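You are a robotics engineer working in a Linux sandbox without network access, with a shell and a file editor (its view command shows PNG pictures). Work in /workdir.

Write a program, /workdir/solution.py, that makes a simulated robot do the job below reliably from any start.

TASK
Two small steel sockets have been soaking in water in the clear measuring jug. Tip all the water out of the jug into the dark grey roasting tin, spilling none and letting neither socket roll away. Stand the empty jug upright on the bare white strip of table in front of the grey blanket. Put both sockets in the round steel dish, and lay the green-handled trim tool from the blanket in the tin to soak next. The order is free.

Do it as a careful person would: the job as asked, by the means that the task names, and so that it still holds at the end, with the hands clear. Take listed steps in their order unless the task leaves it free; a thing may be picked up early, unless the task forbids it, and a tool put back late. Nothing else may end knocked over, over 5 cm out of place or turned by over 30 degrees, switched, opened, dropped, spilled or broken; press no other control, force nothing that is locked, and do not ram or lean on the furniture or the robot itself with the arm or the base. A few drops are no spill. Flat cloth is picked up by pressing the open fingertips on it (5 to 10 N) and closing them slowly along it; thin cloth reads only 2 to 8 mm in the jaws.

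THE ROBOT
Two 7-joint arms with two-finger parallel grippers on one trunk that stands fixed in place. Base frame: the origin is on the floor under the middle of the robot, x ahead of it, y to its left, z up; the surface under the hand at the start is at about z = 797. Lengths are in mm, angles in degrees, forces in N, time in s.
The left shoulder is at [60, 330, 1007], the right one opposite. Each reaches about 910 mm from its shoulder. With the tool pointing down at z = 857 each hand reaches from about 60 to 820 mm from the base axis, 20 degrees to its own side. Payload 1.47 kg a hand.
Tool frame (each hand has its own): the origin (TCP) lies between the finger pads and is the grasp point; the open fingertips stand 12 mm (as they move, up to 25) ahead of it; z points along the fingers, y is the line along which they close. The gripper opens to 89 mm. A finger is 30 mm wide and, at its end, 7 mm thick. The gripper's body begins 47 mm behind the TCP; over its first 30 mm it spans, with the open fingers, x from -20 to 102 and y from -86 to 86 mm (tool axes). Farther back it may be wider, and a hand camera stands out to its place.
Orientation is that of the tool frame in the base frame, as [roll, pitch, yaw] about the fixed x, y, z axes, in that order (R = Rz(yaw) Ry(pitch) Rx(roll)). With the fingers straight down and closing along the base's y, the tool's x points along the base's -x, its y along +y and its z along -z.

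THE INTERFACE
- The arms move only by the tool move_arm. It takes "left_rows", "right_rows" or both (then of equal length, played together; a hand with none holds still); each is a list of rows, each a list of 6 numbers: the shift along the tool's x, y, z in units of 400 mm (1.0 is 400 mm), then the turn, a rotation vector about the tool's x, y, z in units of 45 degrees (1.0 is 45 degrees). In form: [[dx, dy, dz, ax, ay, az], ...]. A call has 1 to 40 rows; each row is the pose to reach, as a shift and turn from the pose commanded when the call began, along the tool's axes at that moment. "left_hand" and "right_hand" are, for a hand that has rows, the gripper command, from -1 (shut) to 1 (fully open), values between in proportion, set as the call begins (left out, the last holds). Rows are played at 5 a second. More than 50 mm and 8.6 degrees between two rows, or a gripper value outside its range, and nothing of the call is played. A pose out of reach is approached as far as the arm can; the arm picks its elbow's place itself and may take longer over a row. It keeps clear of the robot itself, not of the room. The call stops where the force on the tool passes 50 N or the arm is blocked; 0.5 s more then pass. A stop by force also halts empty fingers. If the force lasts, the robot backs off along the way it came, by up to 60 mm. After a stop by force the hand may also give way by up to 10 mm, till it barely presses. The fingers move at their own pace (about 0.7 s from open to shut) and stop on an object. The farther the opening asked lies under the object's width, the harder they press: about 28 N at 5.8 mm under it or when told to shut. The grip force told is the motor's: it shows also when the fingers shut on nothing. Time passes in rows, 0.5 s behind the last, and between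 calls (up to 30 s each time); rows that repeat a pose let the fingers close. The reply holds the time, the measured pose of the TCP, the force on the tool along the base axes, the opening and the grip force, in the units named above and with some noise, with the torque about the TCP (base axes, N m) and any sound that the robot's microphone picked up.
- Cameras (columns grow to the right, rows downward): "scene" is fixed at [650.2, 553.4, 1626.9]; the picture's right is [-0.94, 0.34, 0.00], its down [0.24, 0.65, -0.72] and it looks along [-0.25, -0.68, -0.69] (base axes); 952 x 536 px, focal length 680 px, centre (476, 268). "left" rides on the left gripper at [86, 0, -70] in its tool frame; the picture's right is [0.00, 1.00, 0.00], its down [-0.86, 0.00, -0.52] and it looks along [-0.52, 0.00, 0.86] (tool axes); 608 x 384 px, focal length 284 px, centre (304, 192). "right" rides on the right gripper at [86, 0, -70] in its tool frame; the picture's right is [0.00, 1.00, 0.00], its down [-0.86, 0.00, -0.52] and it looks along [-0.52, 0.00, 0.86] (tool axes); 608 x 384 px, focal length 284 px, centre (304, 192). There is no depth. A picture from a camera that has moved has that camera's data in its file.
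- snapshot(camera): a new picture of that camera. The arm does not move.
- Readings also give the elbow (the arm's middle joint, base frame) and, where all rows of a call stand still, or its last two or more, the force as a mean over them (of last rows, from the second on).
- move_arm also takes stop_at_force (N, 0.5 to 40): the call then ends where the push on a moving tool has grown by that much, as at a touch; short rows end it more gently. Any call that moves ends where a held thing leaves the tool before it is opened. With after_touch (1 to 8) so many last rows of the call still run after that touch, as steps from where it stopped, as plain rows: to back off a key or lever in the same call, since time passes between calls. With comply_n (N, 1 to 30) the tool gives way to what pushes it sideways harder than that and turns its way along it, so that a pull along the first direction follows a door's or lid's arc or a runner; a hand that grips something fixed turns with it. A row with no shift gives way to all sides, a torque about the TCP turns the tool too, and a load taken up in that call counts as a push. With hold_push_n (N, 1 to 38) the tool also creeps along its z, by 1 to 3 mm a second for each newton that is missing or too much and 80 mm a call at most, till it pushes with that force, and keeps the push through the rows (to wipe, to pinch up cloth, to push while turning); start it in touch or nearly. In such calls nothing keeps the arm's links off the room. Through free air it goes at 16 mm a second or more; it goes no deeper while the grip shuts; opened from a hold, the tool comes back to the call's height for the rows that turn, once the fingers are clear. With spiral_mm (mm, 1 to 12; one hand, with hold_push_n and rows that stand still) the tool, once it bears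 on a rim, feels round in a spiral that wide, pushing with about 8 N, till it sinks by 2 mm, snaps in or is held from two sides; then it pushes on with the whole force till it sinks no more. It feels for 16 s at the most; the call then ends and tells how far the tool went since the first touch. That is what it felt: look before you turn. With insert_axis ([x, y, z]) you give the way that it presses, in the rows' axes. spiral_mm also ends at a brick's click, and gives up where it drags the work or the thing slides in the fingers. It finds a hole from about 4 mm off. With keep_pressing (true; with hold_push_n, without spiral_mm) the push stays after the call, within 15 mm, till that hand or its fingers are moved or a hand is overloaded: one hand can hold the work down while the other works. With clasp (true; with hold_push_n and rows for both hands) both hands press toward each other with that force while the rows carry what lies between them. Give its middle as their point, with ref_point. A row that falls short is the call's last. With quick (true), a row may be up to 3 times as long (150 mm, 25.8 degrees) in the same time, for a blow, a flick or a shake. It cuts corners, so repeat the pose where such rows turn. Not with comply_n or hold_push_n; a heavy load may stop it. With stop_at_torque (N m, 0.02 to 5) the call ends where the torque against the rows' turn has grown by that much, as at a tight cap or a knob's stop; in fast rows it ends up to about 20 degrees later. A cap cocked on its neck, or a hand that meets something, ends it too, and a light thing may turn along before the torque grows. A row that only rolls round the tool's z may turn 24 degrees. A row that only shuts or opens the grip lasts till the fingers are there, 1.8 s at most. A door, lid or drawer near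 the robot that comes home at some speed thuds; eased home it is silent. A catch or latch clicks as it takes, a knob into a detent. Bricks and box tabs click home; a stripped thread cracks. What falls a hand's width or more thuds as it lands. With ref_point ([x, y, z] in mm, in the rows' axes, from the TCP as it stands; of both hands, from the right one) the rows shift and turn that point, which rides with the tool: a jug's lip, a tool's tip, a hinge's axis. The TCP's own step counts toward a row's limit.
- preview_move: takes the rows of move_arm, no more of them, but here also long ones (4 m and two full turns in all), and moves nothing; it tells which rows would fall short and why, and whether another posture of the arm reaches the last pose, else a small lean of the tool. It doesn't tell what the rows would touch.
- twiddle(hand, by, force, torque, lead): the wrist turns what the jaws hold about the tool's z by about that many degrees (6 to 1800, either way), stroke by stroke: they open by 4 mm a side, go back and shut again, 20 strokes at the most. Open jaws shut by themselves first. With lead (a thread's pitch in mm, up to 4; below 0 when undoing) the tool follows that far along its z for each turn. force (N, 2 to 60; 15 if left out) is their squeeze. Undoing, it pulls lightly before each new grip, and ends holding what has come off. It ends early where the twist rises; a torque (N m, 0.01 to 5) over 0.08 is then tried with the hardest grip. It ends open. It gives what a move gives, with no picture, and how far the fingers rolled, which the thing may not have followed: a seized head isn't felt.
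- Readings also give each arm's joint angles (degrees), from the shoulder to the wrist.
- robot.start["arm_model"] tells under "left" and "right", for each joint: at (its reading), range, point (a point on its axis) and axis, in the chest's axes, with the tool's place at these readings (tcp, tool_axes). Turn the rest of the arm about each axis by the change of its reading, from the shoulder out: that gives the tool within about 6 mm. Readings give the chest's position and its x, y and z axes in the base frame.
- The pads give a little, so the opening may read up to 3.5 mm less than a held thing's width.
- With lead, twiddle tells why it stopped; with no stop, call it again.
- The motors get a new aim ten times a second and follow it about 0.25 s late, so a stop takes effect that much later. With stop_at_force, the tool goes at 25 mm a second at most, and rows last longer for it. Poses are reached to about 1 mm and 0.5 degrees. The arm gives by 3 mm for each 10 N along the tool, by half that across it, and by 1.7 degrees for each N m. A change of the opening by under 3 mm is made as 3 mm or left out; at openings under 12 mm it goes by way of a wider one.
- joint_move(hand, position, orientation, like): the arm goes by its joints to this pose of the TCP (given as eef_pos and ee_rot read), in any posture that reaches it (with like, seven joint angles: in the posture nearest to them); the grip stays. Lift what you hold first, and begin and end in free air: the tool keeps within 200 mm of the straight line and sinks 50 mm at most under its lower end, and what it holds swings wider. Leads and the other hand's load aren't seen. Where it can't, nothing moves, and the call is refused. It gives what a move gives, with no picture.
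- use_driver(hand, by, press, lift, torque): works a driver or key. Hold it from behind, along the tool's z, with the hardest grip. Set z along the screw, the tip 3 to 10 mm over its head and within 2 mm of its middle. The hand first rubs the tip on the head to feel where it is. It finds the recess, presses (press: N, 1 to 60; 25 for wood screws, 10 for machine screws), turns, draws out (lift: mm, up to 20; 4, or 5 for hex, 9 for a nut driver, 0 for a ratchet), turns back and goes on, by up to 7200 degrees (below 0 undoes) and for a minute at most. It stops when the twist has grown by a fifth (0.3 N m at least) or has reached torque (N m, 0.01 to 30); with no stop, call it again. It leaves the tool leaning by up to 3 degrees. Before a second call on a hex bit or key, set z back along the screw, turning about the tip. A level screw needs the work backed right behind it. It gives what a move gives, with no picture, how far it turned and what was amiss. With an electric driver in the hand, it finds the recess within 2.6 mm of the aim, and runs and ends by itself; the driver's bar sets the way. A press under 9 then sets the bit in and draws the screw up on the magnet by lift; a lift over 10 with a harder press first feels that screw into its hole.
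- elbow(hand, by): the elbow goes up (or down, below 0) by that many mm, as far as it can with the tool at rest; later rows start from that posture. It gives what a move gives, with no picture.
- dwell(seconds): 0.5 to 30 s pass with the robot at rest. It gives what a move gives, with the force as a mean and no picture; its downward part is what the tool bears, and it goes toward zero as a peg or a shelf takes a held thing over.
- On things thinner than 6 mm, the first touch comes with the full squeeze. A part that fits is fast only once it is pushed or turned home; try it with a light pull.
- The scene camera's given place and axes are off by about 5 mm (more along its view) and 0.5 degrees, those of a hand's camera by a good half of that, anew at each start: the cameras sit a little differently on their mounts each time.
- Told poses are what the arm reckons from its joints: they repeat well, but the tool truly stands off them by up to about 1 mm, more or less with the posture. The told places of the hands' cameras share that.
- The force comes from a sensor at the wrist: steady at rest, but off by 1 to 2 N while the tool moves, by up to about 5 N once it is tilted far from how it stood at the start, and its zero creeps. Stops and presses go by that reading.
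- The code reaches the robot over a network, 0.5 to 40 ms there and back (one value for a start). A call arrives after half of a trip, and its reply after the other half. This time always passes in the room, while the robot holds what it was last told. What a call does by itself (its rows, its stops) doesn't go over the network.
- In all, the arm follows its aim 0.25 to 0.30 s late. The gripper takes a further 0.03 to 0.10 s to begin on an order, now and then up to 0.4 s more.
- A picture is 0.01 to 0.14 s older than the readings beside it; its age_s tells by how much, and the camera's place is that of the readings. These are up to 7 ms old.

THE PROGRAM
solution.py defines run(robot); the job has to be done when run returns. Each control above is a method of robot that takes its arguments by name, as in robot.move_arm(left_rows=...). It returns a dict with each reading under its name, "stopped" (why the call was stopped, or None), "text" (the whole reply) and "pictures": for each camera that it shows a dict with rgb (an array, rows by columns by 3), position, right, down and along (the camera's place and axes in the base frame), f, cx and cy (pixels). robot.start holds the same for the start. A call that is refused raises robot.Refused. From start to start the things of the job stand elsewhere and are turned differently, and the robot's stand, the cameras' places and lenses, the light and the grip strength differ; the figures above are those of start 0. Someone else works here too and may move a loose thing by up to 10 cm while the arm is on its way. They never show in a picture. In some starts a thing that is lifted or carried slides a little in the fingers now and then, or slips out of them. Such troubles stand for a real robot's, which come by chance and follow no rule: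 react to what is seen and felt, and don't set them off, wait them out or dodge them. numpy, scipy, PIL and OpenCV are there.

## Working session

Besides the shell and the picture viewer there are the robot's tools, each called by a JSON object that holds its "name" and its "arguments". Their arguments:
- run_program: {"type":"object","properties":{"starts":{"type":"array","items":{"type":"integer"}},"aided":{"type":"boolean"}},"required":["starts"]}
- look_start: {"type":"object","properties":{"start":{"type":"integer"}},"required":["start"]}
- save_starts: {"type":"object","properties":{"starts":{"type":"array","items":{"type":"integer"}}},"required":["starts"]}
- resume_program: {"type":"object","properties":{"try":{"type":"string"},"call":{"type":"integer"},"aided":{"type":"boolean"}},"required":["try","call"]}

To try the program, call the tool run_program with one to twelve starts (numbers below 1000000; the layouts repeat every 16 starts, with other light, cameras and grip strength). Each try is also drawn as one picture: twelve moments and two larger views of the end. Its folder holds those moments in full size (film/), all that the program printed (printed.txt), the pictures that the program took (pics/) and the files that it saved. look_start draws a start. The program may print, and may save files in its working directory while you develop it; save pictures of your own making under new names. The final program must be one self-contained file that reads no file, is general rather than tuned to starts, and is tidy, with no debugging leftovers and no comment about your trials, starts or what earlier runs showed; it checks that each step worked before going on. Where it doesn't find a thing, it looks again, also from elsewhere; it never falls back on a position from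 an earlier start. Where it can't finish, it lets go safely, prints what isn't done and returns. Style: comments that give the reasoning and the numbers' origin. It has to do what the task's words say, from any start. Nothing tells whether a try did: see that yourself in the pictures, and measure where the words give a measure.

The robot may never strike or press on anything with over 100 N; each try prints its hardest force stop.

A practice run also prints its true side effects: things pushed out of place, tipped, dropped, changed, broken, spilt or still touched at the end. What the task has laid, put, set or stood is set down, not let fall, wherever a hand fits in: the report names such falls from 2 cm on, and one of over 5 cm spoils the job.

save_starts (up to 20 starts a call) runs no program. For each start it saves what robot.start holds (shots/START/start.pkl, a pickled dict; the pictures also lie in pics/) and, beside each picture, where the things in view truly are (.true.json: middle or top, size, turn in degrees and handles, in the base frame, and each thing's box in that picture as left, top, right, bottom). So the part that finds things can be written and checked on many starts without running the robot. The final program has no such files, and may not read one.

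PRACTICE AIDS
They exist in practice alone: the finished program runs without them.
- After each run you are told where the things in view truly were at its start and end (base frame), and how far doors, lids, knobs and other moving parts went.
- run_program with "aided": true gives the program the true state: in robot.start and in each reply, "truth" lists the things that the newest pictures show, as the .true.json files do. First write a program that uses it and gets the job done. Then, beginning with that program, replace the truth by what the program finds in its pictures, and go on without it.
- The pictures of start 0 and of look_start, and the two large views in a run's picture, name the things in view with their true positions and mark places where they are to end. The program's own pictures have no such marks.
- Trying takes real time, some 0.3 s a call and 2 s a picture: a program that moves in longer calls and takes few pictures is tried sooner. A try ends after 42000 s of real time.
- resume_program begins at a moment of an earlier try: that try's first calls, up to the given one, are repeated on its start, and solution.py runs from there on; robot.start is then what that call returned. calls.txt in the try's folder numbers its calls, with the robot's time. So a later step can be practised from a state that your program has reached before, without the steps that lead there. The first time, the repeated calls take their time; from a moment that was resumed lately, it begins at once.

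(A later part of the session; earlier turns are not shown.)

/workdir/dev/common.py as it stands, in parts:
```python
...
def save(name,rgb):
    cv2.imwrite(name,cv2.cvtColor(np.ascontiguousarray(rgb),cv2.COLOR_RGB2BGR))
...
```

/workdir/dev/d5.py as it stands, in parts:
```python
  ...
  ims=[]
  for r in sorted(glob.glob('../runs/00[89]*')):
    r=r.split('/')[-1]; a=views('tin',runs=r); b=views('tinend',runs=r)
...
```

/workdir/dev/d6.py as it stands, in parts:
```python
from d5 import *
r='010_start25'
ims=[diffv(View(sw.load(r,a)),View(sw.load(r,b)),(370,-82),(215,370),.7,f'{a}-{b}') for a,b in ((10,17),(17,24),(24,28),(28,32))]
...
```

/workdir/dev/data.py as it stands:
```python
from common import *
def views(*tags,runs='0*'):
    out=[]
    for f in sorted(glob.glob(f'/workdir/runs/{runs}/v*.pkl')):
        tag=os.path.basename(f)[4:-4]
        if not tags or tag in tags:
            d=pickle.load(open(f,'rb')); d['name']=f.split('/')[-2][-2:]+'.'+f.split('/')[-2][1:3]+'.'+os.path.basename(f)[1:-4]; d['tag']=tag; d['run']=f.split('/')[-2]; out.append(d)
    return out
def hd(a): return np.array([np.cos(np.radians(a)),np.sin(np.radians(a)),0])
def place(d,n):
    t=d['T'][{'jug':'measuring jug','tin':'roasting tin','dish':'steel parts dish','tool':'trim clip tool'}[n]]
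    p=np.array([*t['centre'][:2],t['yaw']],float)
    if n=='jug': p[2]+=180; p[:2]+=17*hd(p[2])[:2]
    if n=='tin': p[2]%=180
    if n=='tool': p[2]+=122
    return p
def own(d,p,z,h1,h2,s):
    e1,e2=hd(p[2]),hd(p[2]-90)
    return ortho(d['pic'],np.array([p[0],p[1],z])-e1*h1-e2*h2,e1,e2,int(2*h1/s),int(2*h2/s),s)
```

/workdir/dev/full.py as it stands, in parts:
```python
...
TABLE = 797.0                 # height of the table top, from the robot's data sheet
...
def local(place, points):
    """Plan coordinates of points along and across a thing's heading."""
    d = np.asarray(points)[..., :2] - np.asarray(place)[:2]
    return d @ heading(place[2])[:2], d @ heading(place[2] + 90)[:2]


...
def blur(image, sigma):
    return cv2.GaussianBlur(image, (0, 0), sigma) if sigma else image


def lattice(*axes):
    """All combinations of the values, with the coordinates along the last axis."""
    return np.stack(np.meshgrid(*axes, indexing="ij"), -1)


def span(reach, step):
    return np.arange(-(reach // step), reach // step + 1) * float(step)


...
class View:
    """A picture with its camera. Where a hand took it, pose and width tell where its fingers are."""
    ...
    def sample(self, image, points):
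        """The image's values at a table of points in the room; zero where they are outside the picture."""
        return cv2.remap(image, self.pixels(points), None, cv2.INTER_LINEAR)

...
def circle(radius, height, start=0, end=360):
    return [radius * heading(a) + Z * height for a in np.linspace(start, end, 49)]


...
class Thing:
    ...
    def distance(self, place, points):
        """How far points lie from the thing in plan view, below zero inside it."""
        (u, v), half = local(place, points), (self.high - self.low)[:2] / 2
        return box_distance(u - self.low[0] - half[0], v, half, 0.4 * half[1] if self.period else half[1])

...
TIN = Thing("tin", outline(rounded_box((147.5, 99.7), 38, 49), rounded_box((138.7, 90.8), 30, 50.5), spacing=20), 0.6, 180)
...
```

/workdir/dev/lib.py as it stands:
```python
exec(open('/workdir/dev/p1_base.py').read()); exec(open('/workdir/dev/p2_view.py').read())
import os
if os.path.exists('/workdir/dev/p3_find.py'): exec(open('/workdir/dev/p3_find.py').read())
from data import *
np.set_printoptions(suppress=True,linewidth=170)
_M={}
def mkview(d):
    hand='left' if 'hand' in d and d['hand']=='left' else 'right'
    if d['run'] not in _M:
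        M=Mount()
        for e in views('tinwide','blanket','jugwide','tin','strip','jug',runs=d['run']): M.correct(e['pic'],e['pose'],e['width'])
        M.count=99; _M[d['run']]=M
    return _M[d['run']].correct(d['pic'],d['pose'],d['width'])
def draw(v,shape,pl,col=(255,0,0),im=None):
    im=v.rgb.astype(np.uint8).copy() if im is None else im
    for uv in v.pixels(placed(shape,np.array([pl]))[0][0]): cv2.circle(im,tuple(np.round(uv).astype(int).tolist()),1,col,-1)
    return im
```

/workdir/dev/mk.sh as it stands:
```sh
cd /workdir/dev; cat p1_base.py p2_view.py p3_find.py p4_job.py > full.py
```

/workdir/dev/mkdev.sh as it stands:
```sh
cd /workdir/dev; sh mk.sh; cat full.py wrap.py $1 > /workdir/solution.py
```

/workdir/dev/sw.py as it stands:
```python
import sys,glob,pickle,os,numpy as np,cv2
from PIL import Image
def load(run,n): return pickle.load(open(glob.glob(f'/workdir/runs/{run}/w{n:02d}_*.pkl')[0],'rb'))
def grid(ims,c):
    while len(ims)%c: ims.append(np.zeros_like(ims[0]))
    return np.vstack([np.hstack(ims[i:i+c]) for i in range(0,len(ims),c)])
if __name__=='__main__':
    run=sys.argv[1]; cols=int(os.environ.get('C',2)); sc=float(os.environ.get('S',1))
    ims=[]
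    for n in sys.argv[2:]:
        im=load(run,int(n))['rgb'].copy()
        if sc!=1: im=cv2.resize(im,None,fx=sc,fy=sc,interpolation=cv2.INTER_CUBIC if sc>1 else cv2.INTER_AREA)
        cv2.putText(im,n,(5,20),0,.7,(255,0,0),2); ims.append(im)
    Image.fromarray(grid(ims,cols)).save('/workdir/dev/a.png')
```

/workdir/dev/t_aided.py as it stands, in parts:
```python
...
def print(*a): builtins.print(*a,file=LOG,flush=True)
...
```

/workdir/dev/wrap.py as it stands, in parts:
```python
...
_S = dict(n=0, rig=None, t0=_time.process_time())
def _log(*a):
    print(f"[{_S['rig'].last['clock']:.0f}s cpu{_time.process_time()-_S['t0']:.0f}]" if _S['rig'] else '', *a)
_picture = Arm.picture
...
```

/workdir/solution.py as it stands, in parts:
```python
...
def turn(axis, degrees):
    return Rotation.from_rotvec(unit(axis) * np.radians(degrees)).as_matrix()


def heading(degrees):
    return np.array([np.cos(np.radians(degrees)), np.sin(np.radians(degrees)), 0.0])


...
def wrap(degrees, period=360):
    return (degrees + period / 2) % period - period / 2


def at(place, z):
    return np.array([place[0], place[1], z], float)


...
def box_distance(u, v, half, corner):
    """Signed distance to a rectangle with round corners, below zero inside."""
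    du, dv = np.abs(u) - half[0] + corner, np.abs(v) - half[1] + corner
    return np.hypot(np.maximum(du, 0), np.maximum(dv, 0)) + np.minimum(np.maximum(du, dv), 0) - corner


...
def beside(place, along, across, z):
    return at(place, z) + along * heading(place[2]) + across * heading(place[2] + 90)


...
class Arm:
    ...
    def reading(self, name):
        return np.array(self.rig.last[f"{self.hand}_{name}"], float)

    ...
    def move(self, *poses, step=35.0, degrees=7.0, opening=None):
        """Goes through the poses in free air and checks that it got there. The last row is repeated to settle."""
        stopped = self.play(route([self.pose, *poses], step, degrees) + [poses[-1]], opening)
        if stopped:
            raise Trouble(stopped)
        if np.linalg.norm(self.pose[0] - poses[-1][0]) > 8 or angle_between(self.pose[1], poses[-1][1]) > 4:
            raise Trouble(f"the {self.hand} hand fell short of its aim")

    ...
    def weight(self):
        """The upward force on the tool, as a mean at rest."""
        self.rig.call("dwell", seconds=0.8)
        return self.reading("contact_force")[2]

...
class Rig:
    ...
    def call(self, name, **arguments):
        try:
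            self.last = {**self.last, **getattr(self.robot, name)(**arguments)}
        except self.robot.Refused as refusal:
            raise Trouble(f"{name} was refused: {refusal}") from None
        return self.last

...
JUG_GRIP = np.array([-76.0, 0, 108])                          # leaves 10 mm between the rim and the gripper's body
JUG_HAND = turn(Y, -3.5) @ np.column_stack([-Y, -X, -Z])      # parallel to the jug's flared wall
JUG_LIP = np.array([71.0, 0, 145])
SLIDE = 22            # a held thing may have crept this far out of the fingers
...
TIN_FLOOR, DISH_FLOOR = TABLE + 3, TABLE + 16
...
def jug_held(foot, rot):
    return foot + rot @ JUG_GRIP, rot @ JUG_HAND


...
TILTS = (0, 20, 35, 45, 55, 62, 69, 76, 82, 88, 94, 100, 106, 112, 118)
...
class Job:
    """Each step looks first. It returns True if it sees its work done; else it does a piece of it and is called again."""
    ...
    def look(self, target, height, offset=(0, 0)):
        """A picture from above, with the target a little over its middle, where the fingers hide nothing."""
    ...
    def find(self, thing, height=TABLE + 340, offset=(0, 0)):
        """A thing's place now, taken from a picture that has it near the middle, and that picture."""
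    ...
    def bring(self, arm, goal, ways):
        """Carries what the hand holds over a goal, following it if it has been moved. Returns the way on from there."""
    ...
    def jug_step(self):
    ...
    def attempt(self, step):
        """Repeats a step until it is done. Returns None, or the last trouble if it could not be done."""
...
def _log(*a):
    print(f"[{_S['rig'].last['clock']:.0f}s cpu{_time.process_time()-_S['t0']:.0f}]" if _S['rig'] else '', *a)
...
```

View /workdir/dev/a.png

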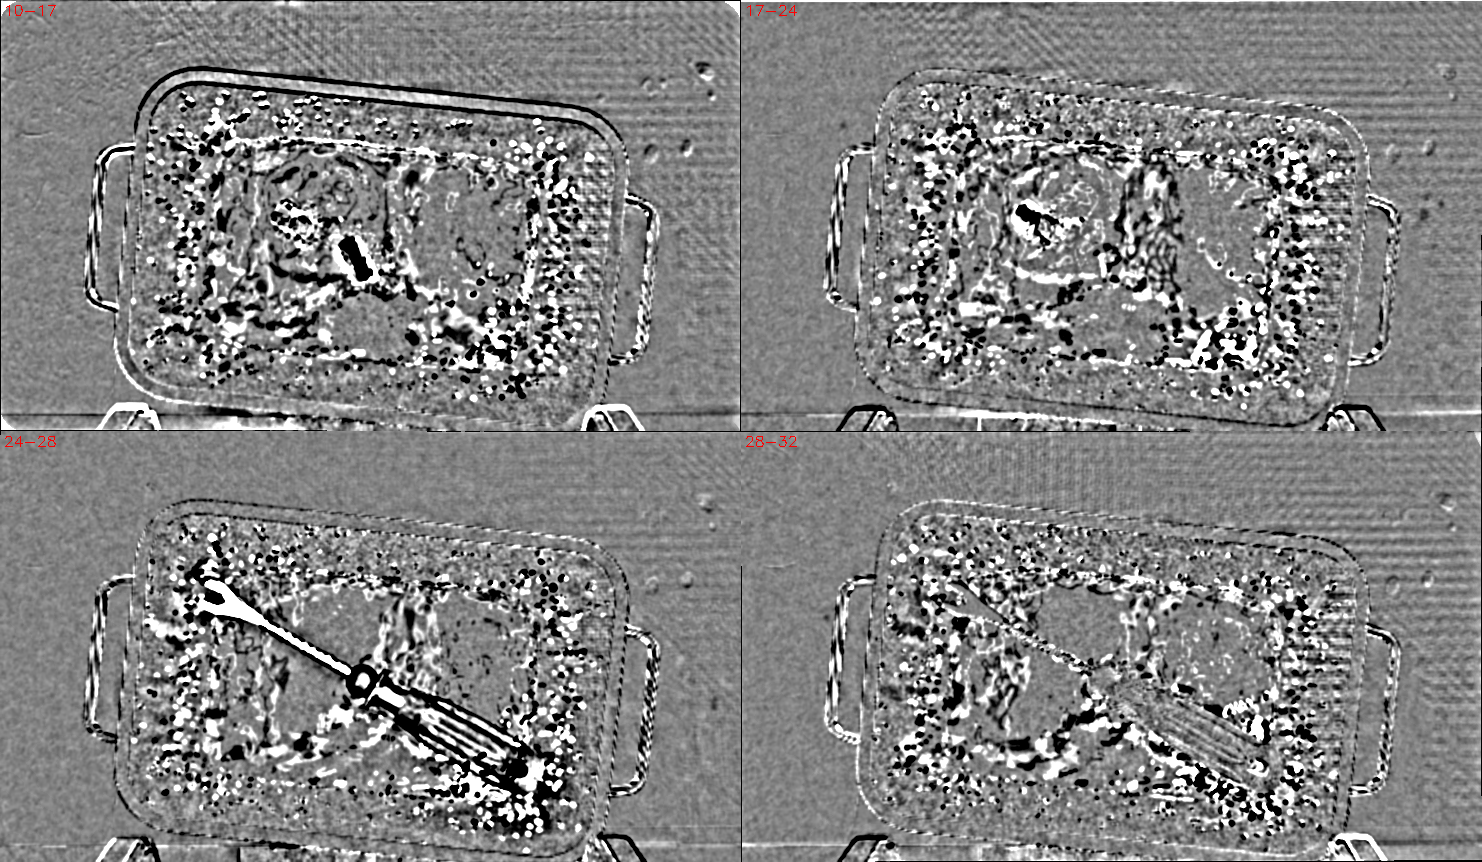

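View /workdir/dev/b.png

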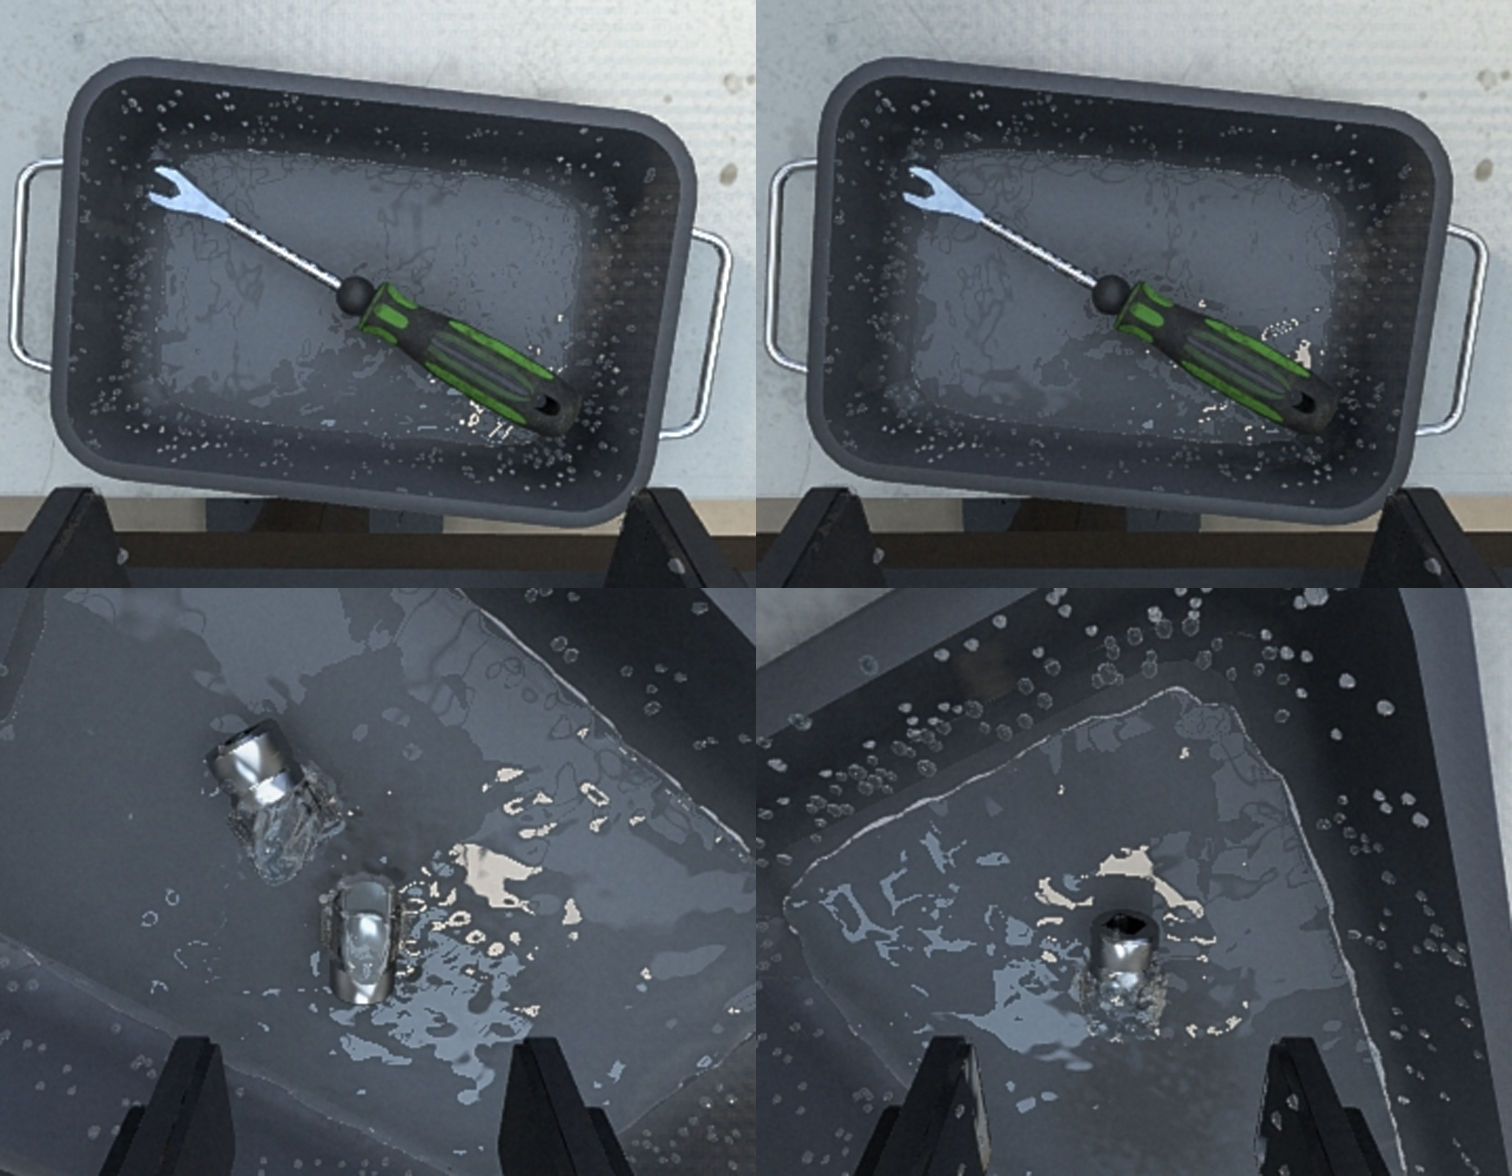

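```bash
cd /workdir/dev; cat > spots.py <<'EOF'
from lib import *
import sw,sys
from PIL import Image
def spots(A,B,tin,half=(190,300),others=()):
    pts=lattice(tin[0]-span(half[0],1),tin[1]-span(half[1],1),[TABLE])[:,:,0]
    a,b=[blur(V.sample(V.light,pts),.8) for V in (A,B)]
    ok=(A.sample(A.clear,pts)>.99)&(B.sample(B.clear,pts)>.99)&(np.minimum(a,b)>np.percentile(a,85)-.55)
    # table hidden behind the rim
    k=(A.eye[2]-TABLE-50)/(A.eye[2]-TABLE); rim=A.eye+(pts-A.eye)*k
    u,v=local(tin,rim); ok&=(TIN.distance(tin,rim)>3)&~((np.abs(v)<50)&(np.abs(u)<175)&(np.abs(u)>163))
    w=np.eye(2,3,dtype=np.float32)
    try:
        hp=lambda x:x-blur(x,6)
        m=ndimage.binary_erosion(ok,iterations=12)
        _,w=cv2.findTransformECC(hp(a),hp(b),w,cv2.MOTION_AFFINE,(3,50,1e-5),np.uint8(m),3); b=cv2.warpAffine(b,w,b.shape[::-1],flags=cv2.INTER_LINEAR+cv2.WARP_INVERSE_MAP)
    except Exception as e: print('ecc')
    ok=ndimage.binary_erosion(ok,iterations=3)
    d=np.where(ok,b-a,np.median((b-a)[ok])); d-=cv2.medianBlur(np.uint8(np.clip(128+(d-np.median(d))*600,0,255)),31)/600.-128/600+np.median(d)
    d=blur(np.float32(d*ok),1.5)
    lab,n=ndimage.label(d<-.014); out=[]
    im=np.dstack([np.uint8(np.clip(128+d*2500,0,255))*ok]*3).copy()
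    for k in range(1,n+1):
        m=lab==k
        if 6<m.sum()<600 and d[ndimage.binary_dilation(m,iterations=4)].max()<.016:
            y,x=np.argwhere(m).mean(0); out.append((*np.round(local(tin,pts[int(y),int(x)])),-d[m].sum())); cv2.circle(im,(int(x),int(y)),9,(255,0,0),1)
    return out,im
if __name__=='__main__':
  ims=[]; L=[]
  for r in sorted(glob.glob('../runs/00[89]*')):
    r=r.split('/')[-1]; a=views('tin',runs=r); b=views('tinend',runs=r)
    if a and b: L.append((r,View(a[0]['pic']),View(b[0]['pic']),place(a[0],'tin')))
  for b in (10,32): L.append((f'25.{b}',View(sw.load('010_start25',3)),View(sw.load('010_start25',b)),np.array((344,-82,84.))))
  for r,A,B,t in L:
    o,im=spots(A,B,t,(170,260)); print(r,len(o),round(sum(x[2] for x in o),1)); cv2.putText(im,r,(3,15),0,.5,(255,0,0),1); ims.append(im)
  Image.fromarray(sw.grid(ims,3)).save('a.png')
EOF
python spots.py; grep -h "INHAND.*jug" ../runs/009_start{19,20,21,22,23}/log.txt | cut -c1-140 | head -40
```

```text
008_start16 66 47.0
009_start18 77 50.8
009_start19 42 34.2
009_start20 65 32.6
009_start21 25 73.0
009_start22 45 69.6
009_start23 48 72.0
009_start24 48 55.8
25.10 24 34.6
25.32 52 44.7
  INHAND 33.0 measuring jug [ -1. -59.  41.  -1.  20.  29.] tilt 0 tcp [501. 143. 907.] w 50.0
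  INHAND 35.3 measuring jug [ -1. -60.  40.  -0.  20.  29.] tilt 0 tcp [450. 193. 907.] w 50.0
  INHAND 75.7 measuring jug [ -3. -59.  44.  -9.  20.  33.] tilt 0 tcp [ 326. -164.  985.] w 49.3
  INHAND 36.9 measuring jug [ -0. -60.  41.   0.  21.  28.] tilt 0 tcp [400. 144. 906.] w 50.0
  INHAND 51.6 measuring jug [  1. -59.  47.   2.  21.  34.] tilt 46 tcp [ 306. -261.  988.] w 49.7
  INHAND 34.6 measuring jug [  0. -59.  42.   0.  20.  29.] tilt 0 tcp [450.  94. 907.] w 50.0
  INHAND 36.5 measuring jug [ -0. -58.  52.  -0.  21.  37.] tilt 2 tcp [450.  93. 987.] w 50.4
  INHAND 76.7 measuring jug [  0. -60.  54.   3.  20.  43.] tilt 1 tcp [ 315. -469.  985.] w 49.1
  INHAND 33.4 measuring jug [  0. -59.  40.   0.  20.  28.] tilt 0 tcp [500. 144. 907.] w 50.0
  INHAND 41.3 measuring jug [  0. -59.  47.   1.  20.  34.] tilt 1 tcp [ 466. -220. 1023.] w 49.6
```

View /workdir/dev/a.png

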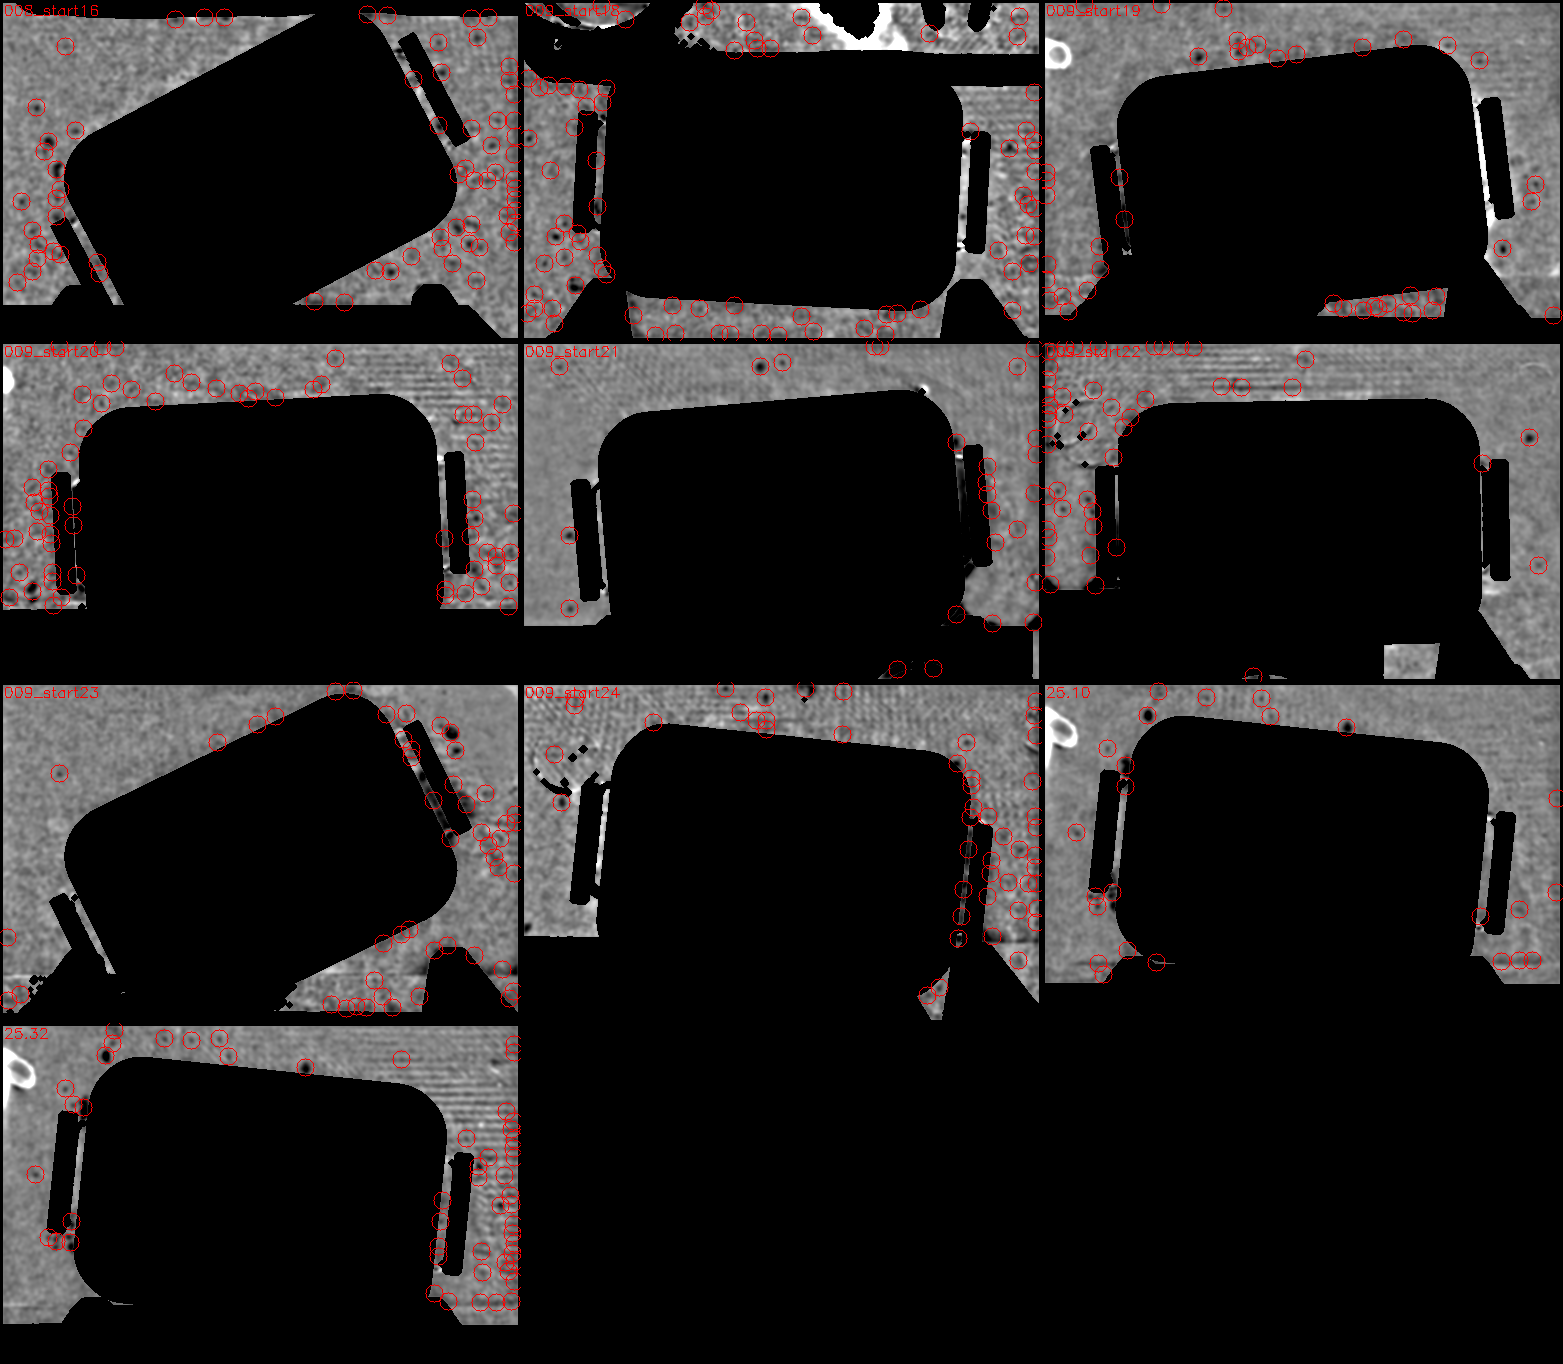

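```bash
cd /workdir/dev; cat > x_pour.py <<'EOF'

import os as _os
_start = int(_os.getcwd().split('start')[-1]) if 'start' in _os.getcwd() else 35
#            ahead slack clear water-deg/row socket-deg/row
_V = {35: (45, 11, 12, 1.25, .6), 51: (56, 5, 8, 1.25, .6), 67: (56, 5, 8, .4, .6), 83: (56, 5, 8, .22, .6), 99: (45, 11, 12, .4, .6),
      115: (56, 5, 8, .4, .6), 131: (56, 5, 8, .7, .6), 147: (56, 5, 8, 1.25, .6)}[_start]
def jug_tipped(tin, toward, tilt, ahead, clear):
    body = np.array([p for h in np.linspace(-SLIDE, 145, 12) for p in circle(50 + max(h, 0) / 14.5, h)] + [JUG_LIP])
    rot = turn(heading(toward + 90), tilt) @ turn(Z, toward)
    lip = at(tin, 0) + heading(toward) * ahead
    points = (body - JUG_LIP) @ rot.T + lip
    wall = np.clip(TABLE + 50 + 2 * box_distance(*local(tin, points), (138 - _V[1], 92 - _V[1]), 30), TIN_FLOOR, TABLE + 50)
    return jug_held(lip + Z * (wall + clear - points[:, 2]).max() - rot @ JUG_LIP, rot)
def pouring_ways(tin):
    for toward in wrap(tin[2] - 90, 180) + 90 + np.array([0, -12, 12, -180]):
        down = [jug_tipped(tin, toward, tilt, np.interp(tilt, [88, 100], [_V[0], -25]),
                           np.interp(tilt, [0, 35, 55, 88, 106, 118], [55, 15, _V[2], _V[2], 12, 50])) for tilt in TILTS]
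        up = [jug_tipped(tin, toward, tilt, 0, 40) for tilt in (100, 80, 60, 40, 20)]
        yield [(down[0][0] + [15, 0, 40], down[0][1]), *down, *up, down[0]]
def _pour(self, arm, unloaded):
    print('FULL', unloaded - arm.weight())
    way = self.bring(arm, TIN, pouring_ways)
    tipping, righting = way[1:1 + len(TILTS)], way[1 + len(TILTS):]
    print('LIP', [(t, round((p + r @ JUG_HAND.T @ (JUG_LIP - JUG_GRIP))[2] - 800)) for t, (p, r) in zip(TILTS, tipping)])
    for first, last, degrees in ((0, 45, 3), (55, 55, 1.5), (62, 88, _V[3]), (94, 100, 1), (106, 106, _V[4]), (112, 118, 1)):
        arm.move(*tipping[TILTS.index(first):TILTS.index(last) + 1], step=12, degrees=degrees)
        _log('tilt', last, arm.reading('contact_force'), arm.reading('torque'))
    self.rig.call("dwell", seconds=2)
    self.pours += 1
    arm.move(*righting, step=25, degrees=6)
    print('LEFT', unloaded - arm.weight())
    self.empty = True
Job.pour = _pour
def run(robot):
    print('VARIANT', _start, _V)
    job = Job(robot); job.attempt(job.survey)
    tin, _ = job.find(TIN); tin[2] = wrap(tin[2] - 90, 180) + 90
    def rounds():
        for u, v in ((-210, -150), (-210, 70), (210, 70), (210, -150)):
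            t = beside(tin, u * .7, v * .6, 0); job.look(t, TABLE + 320, beside(tin, u, v, 0) - t)
    rounds(); print('TIN', tin)
    def once():
        job.jug_step(); return True
    job.attempt(once)
    rounds()
EOF
sh mkdev.sh x_pour.py; cd ..; python - <<'EOF'
import solution as s, numpy as np
for V in ((45,11,12),(56,5,8)):
    s._V=V; tin=np.array([393,-92,97.]); way=next(s.pouring_ways(tin))
    print([(t, round((p + r @ s.JUG_HAND.T @ (s.JUG_LIP - s.JUG_GRIP))[2] - 800)) for t, (p, r) in zip(s.TILTS, way[1:])])
EOF
```

```text
[(0, 222), (20, 192), (35, 144), (45, 124), (55, 103), (62, 91), (69, 82), (76, 69), (82, 54), (88, 35), (94, 27), (100, 21), (106, 12), (112, 31), (118, 50)]
[(0, 222), (20, 182), (35, 140), (45, 115), (55, 87), (62, 68), (69, 48), (76, 31), (82, 16), (88, 8), (94, 25), (100, 17), (106, 12), (112, 31), (118, 50)]
```

```bash
cd /workdir/dev; sed -i 's/\[0, 35, 55, 88, 106, 118\]/[0, 35, 55, 78, 88, 106, 118]/; s/\[55, 15, _V\[2\], _V\[2\], 12, 50\]/[55, 15, _V[2], _V[2], 12, 12, 50]/' x_pour.py; sed -i "s/^def run(robot):\n    print('VARIANT'/&/" x_pour.py; sed -i "s/    rounds()$/    rounds(); print('.\\\\n' * 400)/" x_pour.py; tail -4 x_pour.py; sh mkdev.sh x_pour.py; cd ..; python -c "import solution"
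```

```text
    def once():
        job.jug_step(); return True
    job.attempt(once)
    rounds(); print('.\n' * 400)
```

```bash
cd /workdir/dev; sed -i "s/    rounds(); print('.*400)/    rounds()/" x_pour.py; python - <<'EOF'
s=open('wrap.py').read()
s=s.replace("""def _log(*a):
    print(f"[{_S['rig'].last['clock']:.0f}s cpu{_time.process_time()-_S['t0']:.0f}]" if _S['rig'] else '', *a)""",
"""import builtins as _b
def _log(*a):
    with open('log.txt', 'a') as f:
        _b.print(f"[{_S['rig'].last['clock']:.0f}s cpu{_time.process_time()-_S['t0']:.0f}]" if _S['rig'] else '', *a, file=f)
def print(*a):
    _log('!!', *a); _b.print(*[str(x)[:150] for x in a])""")
open('wrap.py','w').write(s)
EOF
sed -i "s/print('LIP'/_log('LIP'/" x_pour.py; tail -3 x_pour.py; sh mkdev.sh x_pour.py; cd ..; python -c "import solution"
```

```text
        job.jug_step(); return True
    job.attempt(once)
    rounds()
```

{"name": "run_program", "arguments": {"starts": [35,51,67,83,99,115,131,147]}}

```text
start 35: the program ran to its end; ended at 137 s after 59 calls; force stops 0; side effects: none; picture: runs/012_start35/film.png
truly, at the start (base frame, mm): measuring jug middle [500.0, 205.0, 869.0], turned -90.0 degrees; roasting tin middle [393.0, -92.0, 822.0], turned 97.0 degrees; bare table strip top [425.0, -200.0, 797.0], turned -90.0 degrees; 17 mm socket middle [520.0, 200.0, 815.0], turned -90.0 degrees; steel parts dish middle [690.0, 30.0, 821.0], turned -90.0 degrees; trim clip tool middle [736.0, -152.0, 813.0], turned -90.0 degrees
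truly, at the end (base frame, mm): measuring jug middle [429.0, -426.0, 869.0], turned -90.0 degrees; roasting tin middle [393.0, -92.0, 822.0], turned 97.0 degrees; bare table strip top [425.0, -200.0, 797.0], turned -90.0 degrees; 17 mm socket middle [402.0, -84.0, 811.0], turned 170.0 degrees; steel parts dish middle [690.0, 30.0, 821.0], turned -90.0 degrees; 19 mm socket middle [390.0, -23.0, 812.0], turned 23.0 degrees; trim clip tool middle [736.0, -152.0, 813.0], turned -90.0 degrees; flashlight middle [756.0, -98.0, 817.0], turned -57.0 degrees; wire brush middle [825.0, 260.0, 817.0], turned -86.0 degrees
truly, parts that move: lockout tail cap turns from 0 (shut) to 90 (open) degrees: 0 at the start, 0 to 0 on the way, 0 at the end; pliers handle turns from 0 (shut) to 22 (open) degrees: -0 at the start, -0 to -0 on the way, -0 at the end; near left captive bolt slides from 0 (shut) to 10 (open) mm: -0 at the start, -0 to -0 on the way, -0 at the end; swivel drive turns from -10 (shut) to 115 (open) degrees: 0 at the start, 0 to 0 on the way, 0 at the end; far left captive bolt slides from 0 (shut) to 10 (open) mm: -0 at the start, -0 to -0 on the way, -0 at the end
VARIANT 35 (45, 11, 12, 1.25, 0.6)
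TIN [393.4 -92.2  96.9]
FULL 3.4
LEFT 1.7

start 51: the program ran to its end; ended at 138 s after 61 calls; force stops 0; side effects: none; picture: runs/012_start51/film.png
truly, at the start (base frame, mm): measuring jug middle [500.0, 205.0, 869.0], turned -90.0 degrees; roasting tin middle [393.0, -92.0, 822.0], turned 97.0 degrees; bare table strip top [425.0, -200.0, 797.0], turned -90.0 degrees; 17 mm socket middle [520.0, 200.0, 815.0], turned -90.0 degrees; steel parts dish middle [690.0, 30.0, 821.0], turned -90.0 degrees; trim clip tool middle [736.0, -152.0, 813.0], turned -90.0 degrees
truly, at the end (base frame, mm): measuring jug middle [429.0, -425.0, 869.0], turned -85.0 degrees; roasting tin middle [393.0, -92.0, 822.0], turned 97.0 degrees; bare table strip top [425.0, -200.0, 797.0], turned -90.0 degrees; 17 mm socket middle [397.0, -67.0, 811.0], turned 143.0 degrees; steel parts dish middle [690.0, 30.0, 821.0], turned -90.0 degrees; 19 mm socket middle [359.0, -28.0, 812.0], turned 131.0 degrees; trim clip tool middle [736.0, -152.0, 813.0], turned -90.0 degrees; flashlight middle [756.0, -98.0, 817.0], turned -58.0 degrees; wire brush middle [825.0, 260.0, 817.0], turned -86.0 degrees
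truly, parts that move: lockout tail cap turns from 0 (shut) to 90 (open) degrees: 0 at the start, 0 to 0 on the way, 0 at the end; pliers handle turns from 0 (shut) to 22 (open) degrees: -0 at the start, -0 to -0 on the way, -0 at the end; near left captive bolt slides from 0 (shut) to 10 (open) mm: -0 at the start, -0 to -0 on the way, -0 at the end; swivel drive turns from -10 (shut) to 115 (open) degrees: 0 at the start, 0 to 0 on the way, 0 at the end; far left captive bolt slides from 0 (shut) to 10 (open) mm: -0 at the start, -0 to -0 on the way, -0 at the end
VARIANT 51 (56, 5, 8, 1.25, 0.6)
TIN [392.8 -90.9  97.2]
FULL 3.3000000000000003
LEFT 1.5

start 67: the program ran to its end; ended at 149 s after 63 calls; force stops 0; side effects: none; picture: runs/012_start67/film.png
truly, at the start (base frame, mm): measuring jug middle [500.0, 205.0, 869.0], turned -90.0 degrees; roasting tin middle [393.0, -92.0, 822.0], turned 97.0 degrees; bare table strip top [425.0, -200.0, 797.0], turned -90.0 degrees; 17 mm socket middle [520.0, 200.0, 815.0], turned -90.0 degrees; steel parts dish middle [690.0, 30.0, 821.0], turned -90.0 degrees; trim clip tool middle [736.0, -152.0, 813.0], turned -90.0 degrees
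truly, at the end (base frame, mm): measuring jug middle [425.0, -426.0, 869.0], turned -98.0 degrees; roasting tin middle [393.0, -92.0, 822.0], turned 97.0 degrees; bare table strip top [425.0, -200.0, 797.0], turned -90.0 degrees; 17 mm socket middle [393.0, -58.0, 811.0], turned 53.0 degrees; steel parts dish middle [690.0, 30.0, 821.0], turned -90.0 degrees; 19 mm socket middle [421.0, -28.0, 812.0], turned -131.0 degrees; trim clip tool middle [736.0, -152.0, 813.0], turned -90.0 degrees; flashlight middle [756.0, -98.0, 817.0], turned -58.0 degrees; wire brush middle [825.0, 260.0, 817.0], turned -86.0 degrees
truly, parts that move: lockout tail cap turns from 0 (shut) to 90 (open) degrees: 0 at the start, 0 to 0 on the way, 0 at the end; pliers handle turns from 0 (shut) to 22 (open) degrees: -0 at the start, -0 to -0 on the way, -0 at the end; near left captive bolt slides from 0 (shut) to 10 (open) mm: -0 at the start, -0 to -0 on the way, -0 at the end; swivel drive turns from -10 (shut) to 115 (open) degrees: 0 at the start, 0 to 0 on the way, 0 at the end; far left captive bolt slides from 0 (shut) to 10 (open) mm: -0 at the start, -0 to -0 on the way, -0 at the end
VARIANT 67 (56, 5, 8, 0.4, 0.6)
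TIN [393.1 -91.6  97.5]
FULL 3.4000000000000004
LEFT 1.5

start 83: the program ran to its end; ended at 165 s after 63 calls; force stops 0; side effects: none; picture: runs/012_start83/film.png
truly, at the start (base frame, mm): measuring jug middle [500.0, 205.0, 869.0], turned -90.0 degrees; roasting tin middle [393.0, -92.0, 822.0], turned 97.0 degrees; bare table strip top [425.0, -200.0, 797.0], turned -90.0 degrees; 17 mm socket middle [520.0, 200.0, 815.0], turned -90.0 degrees; steel parts dish middle [690.0, 30.0, 821.0], turned -90.0 degrees; trim clip tool middle [736.0, -152.0, 813.0], turned -90.0 degrees
truly, at the end (base frame, mm): measuring jug middle [426.0, -426.0, 869.0], turned -94.0 degrees; roasting tin middle [393.0, -92.0, 822.0], turned 97.0 degrees; bare table strip top [425.0, -200.0, 797.0], turned -90.0 degrees; 17 mm socket middle [363.0, -48.0, 811.0], turned -135.0 degrees; steel parts dish middle [690.0, 30.0, 821.0], turned -90.0 degrees; 19 mm socket middle [401.0, -54.0, 812.0], turned -180.0 degrees; trim clip tool middle [736.0, -152.0, 813.0], turned -90.0 degrees; flashlight middle [756.0, -98.0, 817.0], turned -58.0 degrees; wire brush middle [825.0, 260.0, 817.0], turned -86.0 degrees
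truly, parts that move: lockout tail cap turns from 0 (shut) to 90 (open) degrees: 0 at the start, 0 to 0 on the way, 0 at the end; pliers handle turns from 0 (shut) to 22 (open) degrees: -0 at the start, -0 to -0 on the way, -0 at the end; near left captive bolt slides from 0 (shut) to 10 (open) mm: -0 at the start, -0 to -0 on the way, -0 at the end; swivel drive turns from -10 (shut) to 115 (open) degrees: 0 at the start, 0 to 0 on the way, 0 at the end; far left captive bolt slides from 0 (shut) to 10 (open) mm: -0 at the start, -0 to -0 on the way, -0 at the end
VARIANT 83 (56, 5, 8, 0.22, 0.6)
TIN [393.1 -93.1  97.5]
FULL 3.3000000000000003
LEFT 1.5

start 99: the program ran to its end; ended at 149 s after 62 calls; force stops 0; side effects: none; picture: runs/012_start99/film.png
truly, at the start (base frame, mm): measuring jug middle [500.0, 205.0, 869.0], turned -90.0 degrees; roasting tin middle [393.0, -92.0, 822.0], turned 97.0 degrees; bare table strip top [425.0, -200.0, 797.0], turned -90.0 degrees; 17 mm socket middle [520.0, 200.0, 815.0], turned -90.0 degrees; steel parts dish middle [690.0, 30.0, 821.0], turned -90.0 degrees; trim clip tool middle [736.0, -152.0, 813.0], turned -90.0 degrees
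truly, at the end (base frame, mm): measuring jug middle [429.0, -427.0, 869.0], turned -84.0 degrees; roasting tin middle [393.0, -92.0, 822.0], turned 97.0 degrees; bare table strip top [425.0, -200.0, 797.0], turned -90.0 degrees; 17 mm socket middle [393.0, -65.0, 811.0], turned 143.0 degrees; steel parts dish middle [690.0, 30.0, 821.0], turned -90.0 degrees; 19 mm socket middle [375.0, -18.0, 812.0], turned 167.0 degrees; trim clip tool middle [736.0, -152.0, 813.0], turned -90.0 degrees; flashlight middle [756.0, -98.0, 817.0], turned -58.0 degrees; wire brush middle [825.0, 260.0, 817.0], turned -86.0 degrees
truly, parts that move: lockout tail cap turns from 0 (shut) to 90 (open) degrees: 0 at the start, 0 to 0 on the way, 0 at the end; pliers handle turns from 0 (shut) to 22 (open) degrees: -0 at the start, -0 to -0 on the way, -0 at the end; near left captive bolt slides from 0 (shut) to 10 (open) mm: -0 at the start, -0 to -0 on the way, -0 at the end; swivel drive turns from -10 (shut) to 115 (open) degrees: 0 at the start, 0 to 0 on the way, 0 at the end; far left captive bolt slides from 0 (shut) to 10 (open) mm: -0 at the start, -0 to -0 on the way, -0 at the end
VARIANT 99 (45, 11, 12, 0.4, 0.6)
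TIN [393.1 -92.8  97.5]
FULL 3.5
LEFT 1.9000000000000001

start 115: the program ran to its end; ended at 150 s after 61 calls; force stops 0; side effects: none; picture: runs/012_start115/film.png
truly, at the start (base frame, mm): measuring jug middle [500.0, 205.0, 869.0], turned -90.0 degrees; roasting tin middle [393.0, -92.0, 822.0], turned 97.0 degrees; bare table strip top [425.0, -200.0, 797.0], turned -90.0 degrees; 17 mm socket middle [520.0, 200.0, 815.0], turned -90.0 degrees; steel parts dish middle [690.0, 30.0, 821.0], turned -90.0 degrees; trim clip tool middle [736.0, -152.0, 813.0], turned -90.0 degrees
truly, at the end (base frame, mm): measuring jug middle [427.0, -426.0, 869.0], turned -89.0 degrees; roasting tin middle [393.0, -92.0, 822.0], turned 97.0 degrees; bare table strip top [425.0, -200.0, 797.0], turned -90.0 degrees; 17 mm socket middle [402.0, -59.0, 811.0], turned 175.0 degrees; steel parts dish middle [690.0, 30.0, 821.0], turned -90.0 degrees; 19 mm socket middle [378.0, -33.0, 812.0], turned -16.0 degrees; trim clip tool middle [736.0, -152.0, 813.0], turned -90.0 degrees; flashlight middle [756.0, -98.0, 817.0], turned -58.0 degrees; wire brush middle [825.0, 260.0, 817.0], turned -86.0 degrees
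truly, parts that move: lockout tail cap turns from 0 (shut) to 90 (open) degrees: 0 at the start, 0 to 0 on the way, 0 at the end; pliers handle turns from 0 (shut) to 22 (open) degrees: -0 at the start, -0 to -0 on the way, -0 at the end; near left captive bolt slides from 0 (shut) to 10 (open) mm: -0 at the start, -0 to -0 on the way, -0 at the end; swivel drive turns from -10 (shut) to 115 (open) degrees: 0 at the start, 0 to 0 on the way, 0 at the end; far left captive bolt slides from 0 (shut) to 10 (open) mm: -0 at the start, -0 to -0 on the way, -0 at the end
VARIANT 115 (56, 5, 8, 0.4, 0.6)
TIN [391.9 -92.5  97.2]
FULL 3.4
LEFT 2.0

start 131: the program ran to its end; ended at 141 s after 62 calls; force stops 0; side effects: none; picture: runs/012_start131/film.png
truly, at the start (base frame, mm): measuring jug middle [500.0, 205.0, 869.0], turned -90.0 degrees; roasting tin middle [393.0, -92.0, 822.0], turned 97.0 degrees; bare table strip top [425.0, -200.0, 797.0], turned -90.0 degrees; 17 mm socket middle [520.0, 200.0, 815.0], turned -90.0 degrees; steel parts dish middle [690.0, 30.0, 821.0], turned -90.0 degrees; trim clip tool middle [736.0, -152.0, 813.0], turned -90.0 degrees
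truly, at the end (base frame, mm): measuring jug middle [429.0, -428.0, 869.0], turned -84.0 degrees; roasting tin middle [393.0, -92.0, 822.0], turned 97.0 degrees; bare table strip top [425.0, -200.0, 797.0], turned -90.0 degrees; 17 mm socket middle [404.0, -71.0, 811.0], turned 148.0 degrees; steel parts dish middle [690.0, 30.0, 821.0], turned -90.0 degrees; 19 mm socket middle [388.0, -45.0, 812.0], turned 18.0 degrees; trim clip tool middle [736.0, -152.0, 813.0], turned -90.0 degrees; flashlight middle [756.0, -98.0, 817.0], turned -58.0 degrees; wire brush middle [825.0, 260.0, 817.0], turned -86.0 degrees
truly, parts that move: lockout tail cap turns from 0 (shut) to 90 (open) degrees: 0 at the start, 0 to 0 on the way, 0 at the end; pliers handle turns from 0 (shut) to 22 (open) degrees: -0 at the start, -0 to -0 on the way, -0 at the end; near left captive bolt slides from 0 (shut) to 10 (open) mm: -0 at the start, -0 to -0 on the way, -0 at the end; swivel drive turns from -10 (shut) to 115 (open) degrees: 0 at the start, 0 to 0 on the way, 0 at the end; far left captive bolt slides from 0 (shut) to 10 (open) mm: -0 at the start, -0 to -0 on the way, -0 at the end
VARIANT 131 (56, 5, 8, 0.7, 0.6)
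TIN [392.2 -94.1  97.2]
FULL 3.2
LEFT 1.8

start 147: the program ran to its end; ended at 138 s after 60 calls; force stops 0; side effects: none; picture: runs/012_start147/film.png
truly, at the start (base frame, mm): measuring jug middle [500.0, 205.0, 869.0], turned -90.0 degrees; roasting tin middle [393.0, -92.0, 822.0], turned 97.0 degrees; bare table strip top [425.0, -200.0, 797.0], turned -90.0 degrees; 17 mm socket middle [520.0, 200.0, 815.0], turned -90.0 degrees; steel parts dish middle [690.0, 30.0, 821.0], turned -90.0 degrees; trim clip tool middle [736.0, -152.0, 813.0], turned -90.0 degrees
truly, at the end (base frame, mm): measuring jug middle [428.0, -426.0, 869.0], turned -83.0 degrees; roasting tin middle [393.0, -92.0, 822.0], turned 97.0 degrees; bare table strip top [425.0, -200.0, 797.0], turned -90.0 degrees; 17 mm socket middle [399.0, -84.0, 811.0], turned -59.0 degrees; steel parts dish middle [690.0, 30.0, 821.0], turned -90.0 degrees; 19 mm socket middle [369.0, -50.0, 812.0], turned 137.0 degrees; trim clip tool middle [736.0, -152.0, 813.0], turned -90.0 degrees; flashlight middle [756.0, -98.0, 817.0], turned -58.0 degrees; wire brush middle [825.0, 260.0, 817.0], turned -86.0 degrees
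truly, parts that move: lockout tail cap turns from 0 (shut) to 90 (open) degrees: 0 at the start, 0 to 0 on the way, 0 at the end; pliers handle turns from 0 (shut) to 22 (open) degrees: -0 at the start, -0 to -0 on the way, -0 at the end; swivel drive turns from -10 (shut) to 115 (open) degrees: 0 at the start, 0 to 0 on the way, 0 at the end; far left captive bolt slides from 0 (shut) to 10 (open) mm: -0 at the start, -0 to -0 on the way, -0 at the end
VARIANT 147 (56, 5, 8, 1.25, 0.6)
TIN [392.5 -92.5  97.2]
FULL 3.3000000000000003
LEFT 1.4
```

```bash
cd /workdir; cp dev/full.py solution.py; ls runs/012_start35; grep -h "tilt" runs/012_start67/log.txt
```

```text
calls.txt
film
film.png
log.txt
pics
printed.txt
solution.py
w00_survey.pkl
w01_survey.pkl
w02_survey.pkl
w03_find.pkl
w04_rounds.pkl
w05_rounds.pkl
w06_rounds.pkl
w07_rounds.pkl
w08_find-jug_step.pkl
w09_free_spots-jug_step.pkl
w10_find-jug_step.pkl
w11_confirm-jug_step.pkl
w12_bring-_pour.pkl
w13_rounds.pkl
w14_rounds.pkl
w15_rounds.pkl
w16_rounds.pkl
[82s cpu21] tilt 45 [-0.2  0.1 -2.9] [-0. -0.  0.]
[84s cpu21] tilt 55 [-0.1  0.3 -3. ] [ 0. -0.  0.]
[103s cpu22] tilt 88 [-0.3  0.4 -1.8] [0.1 0.  0. ]
[106s cpu22] tilt 100 [ 0.   0.5 -1.8] [ 0.2  0.  -0. ]
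[109s cpu22] tilt 106 [ 0.   0.6 -1.3] [ 0.1  0.  -0. ]
[112s cpu22] tilt 118 [ 0.1  0.8 -1.3] [ 0.2  0.  -0. ]
```

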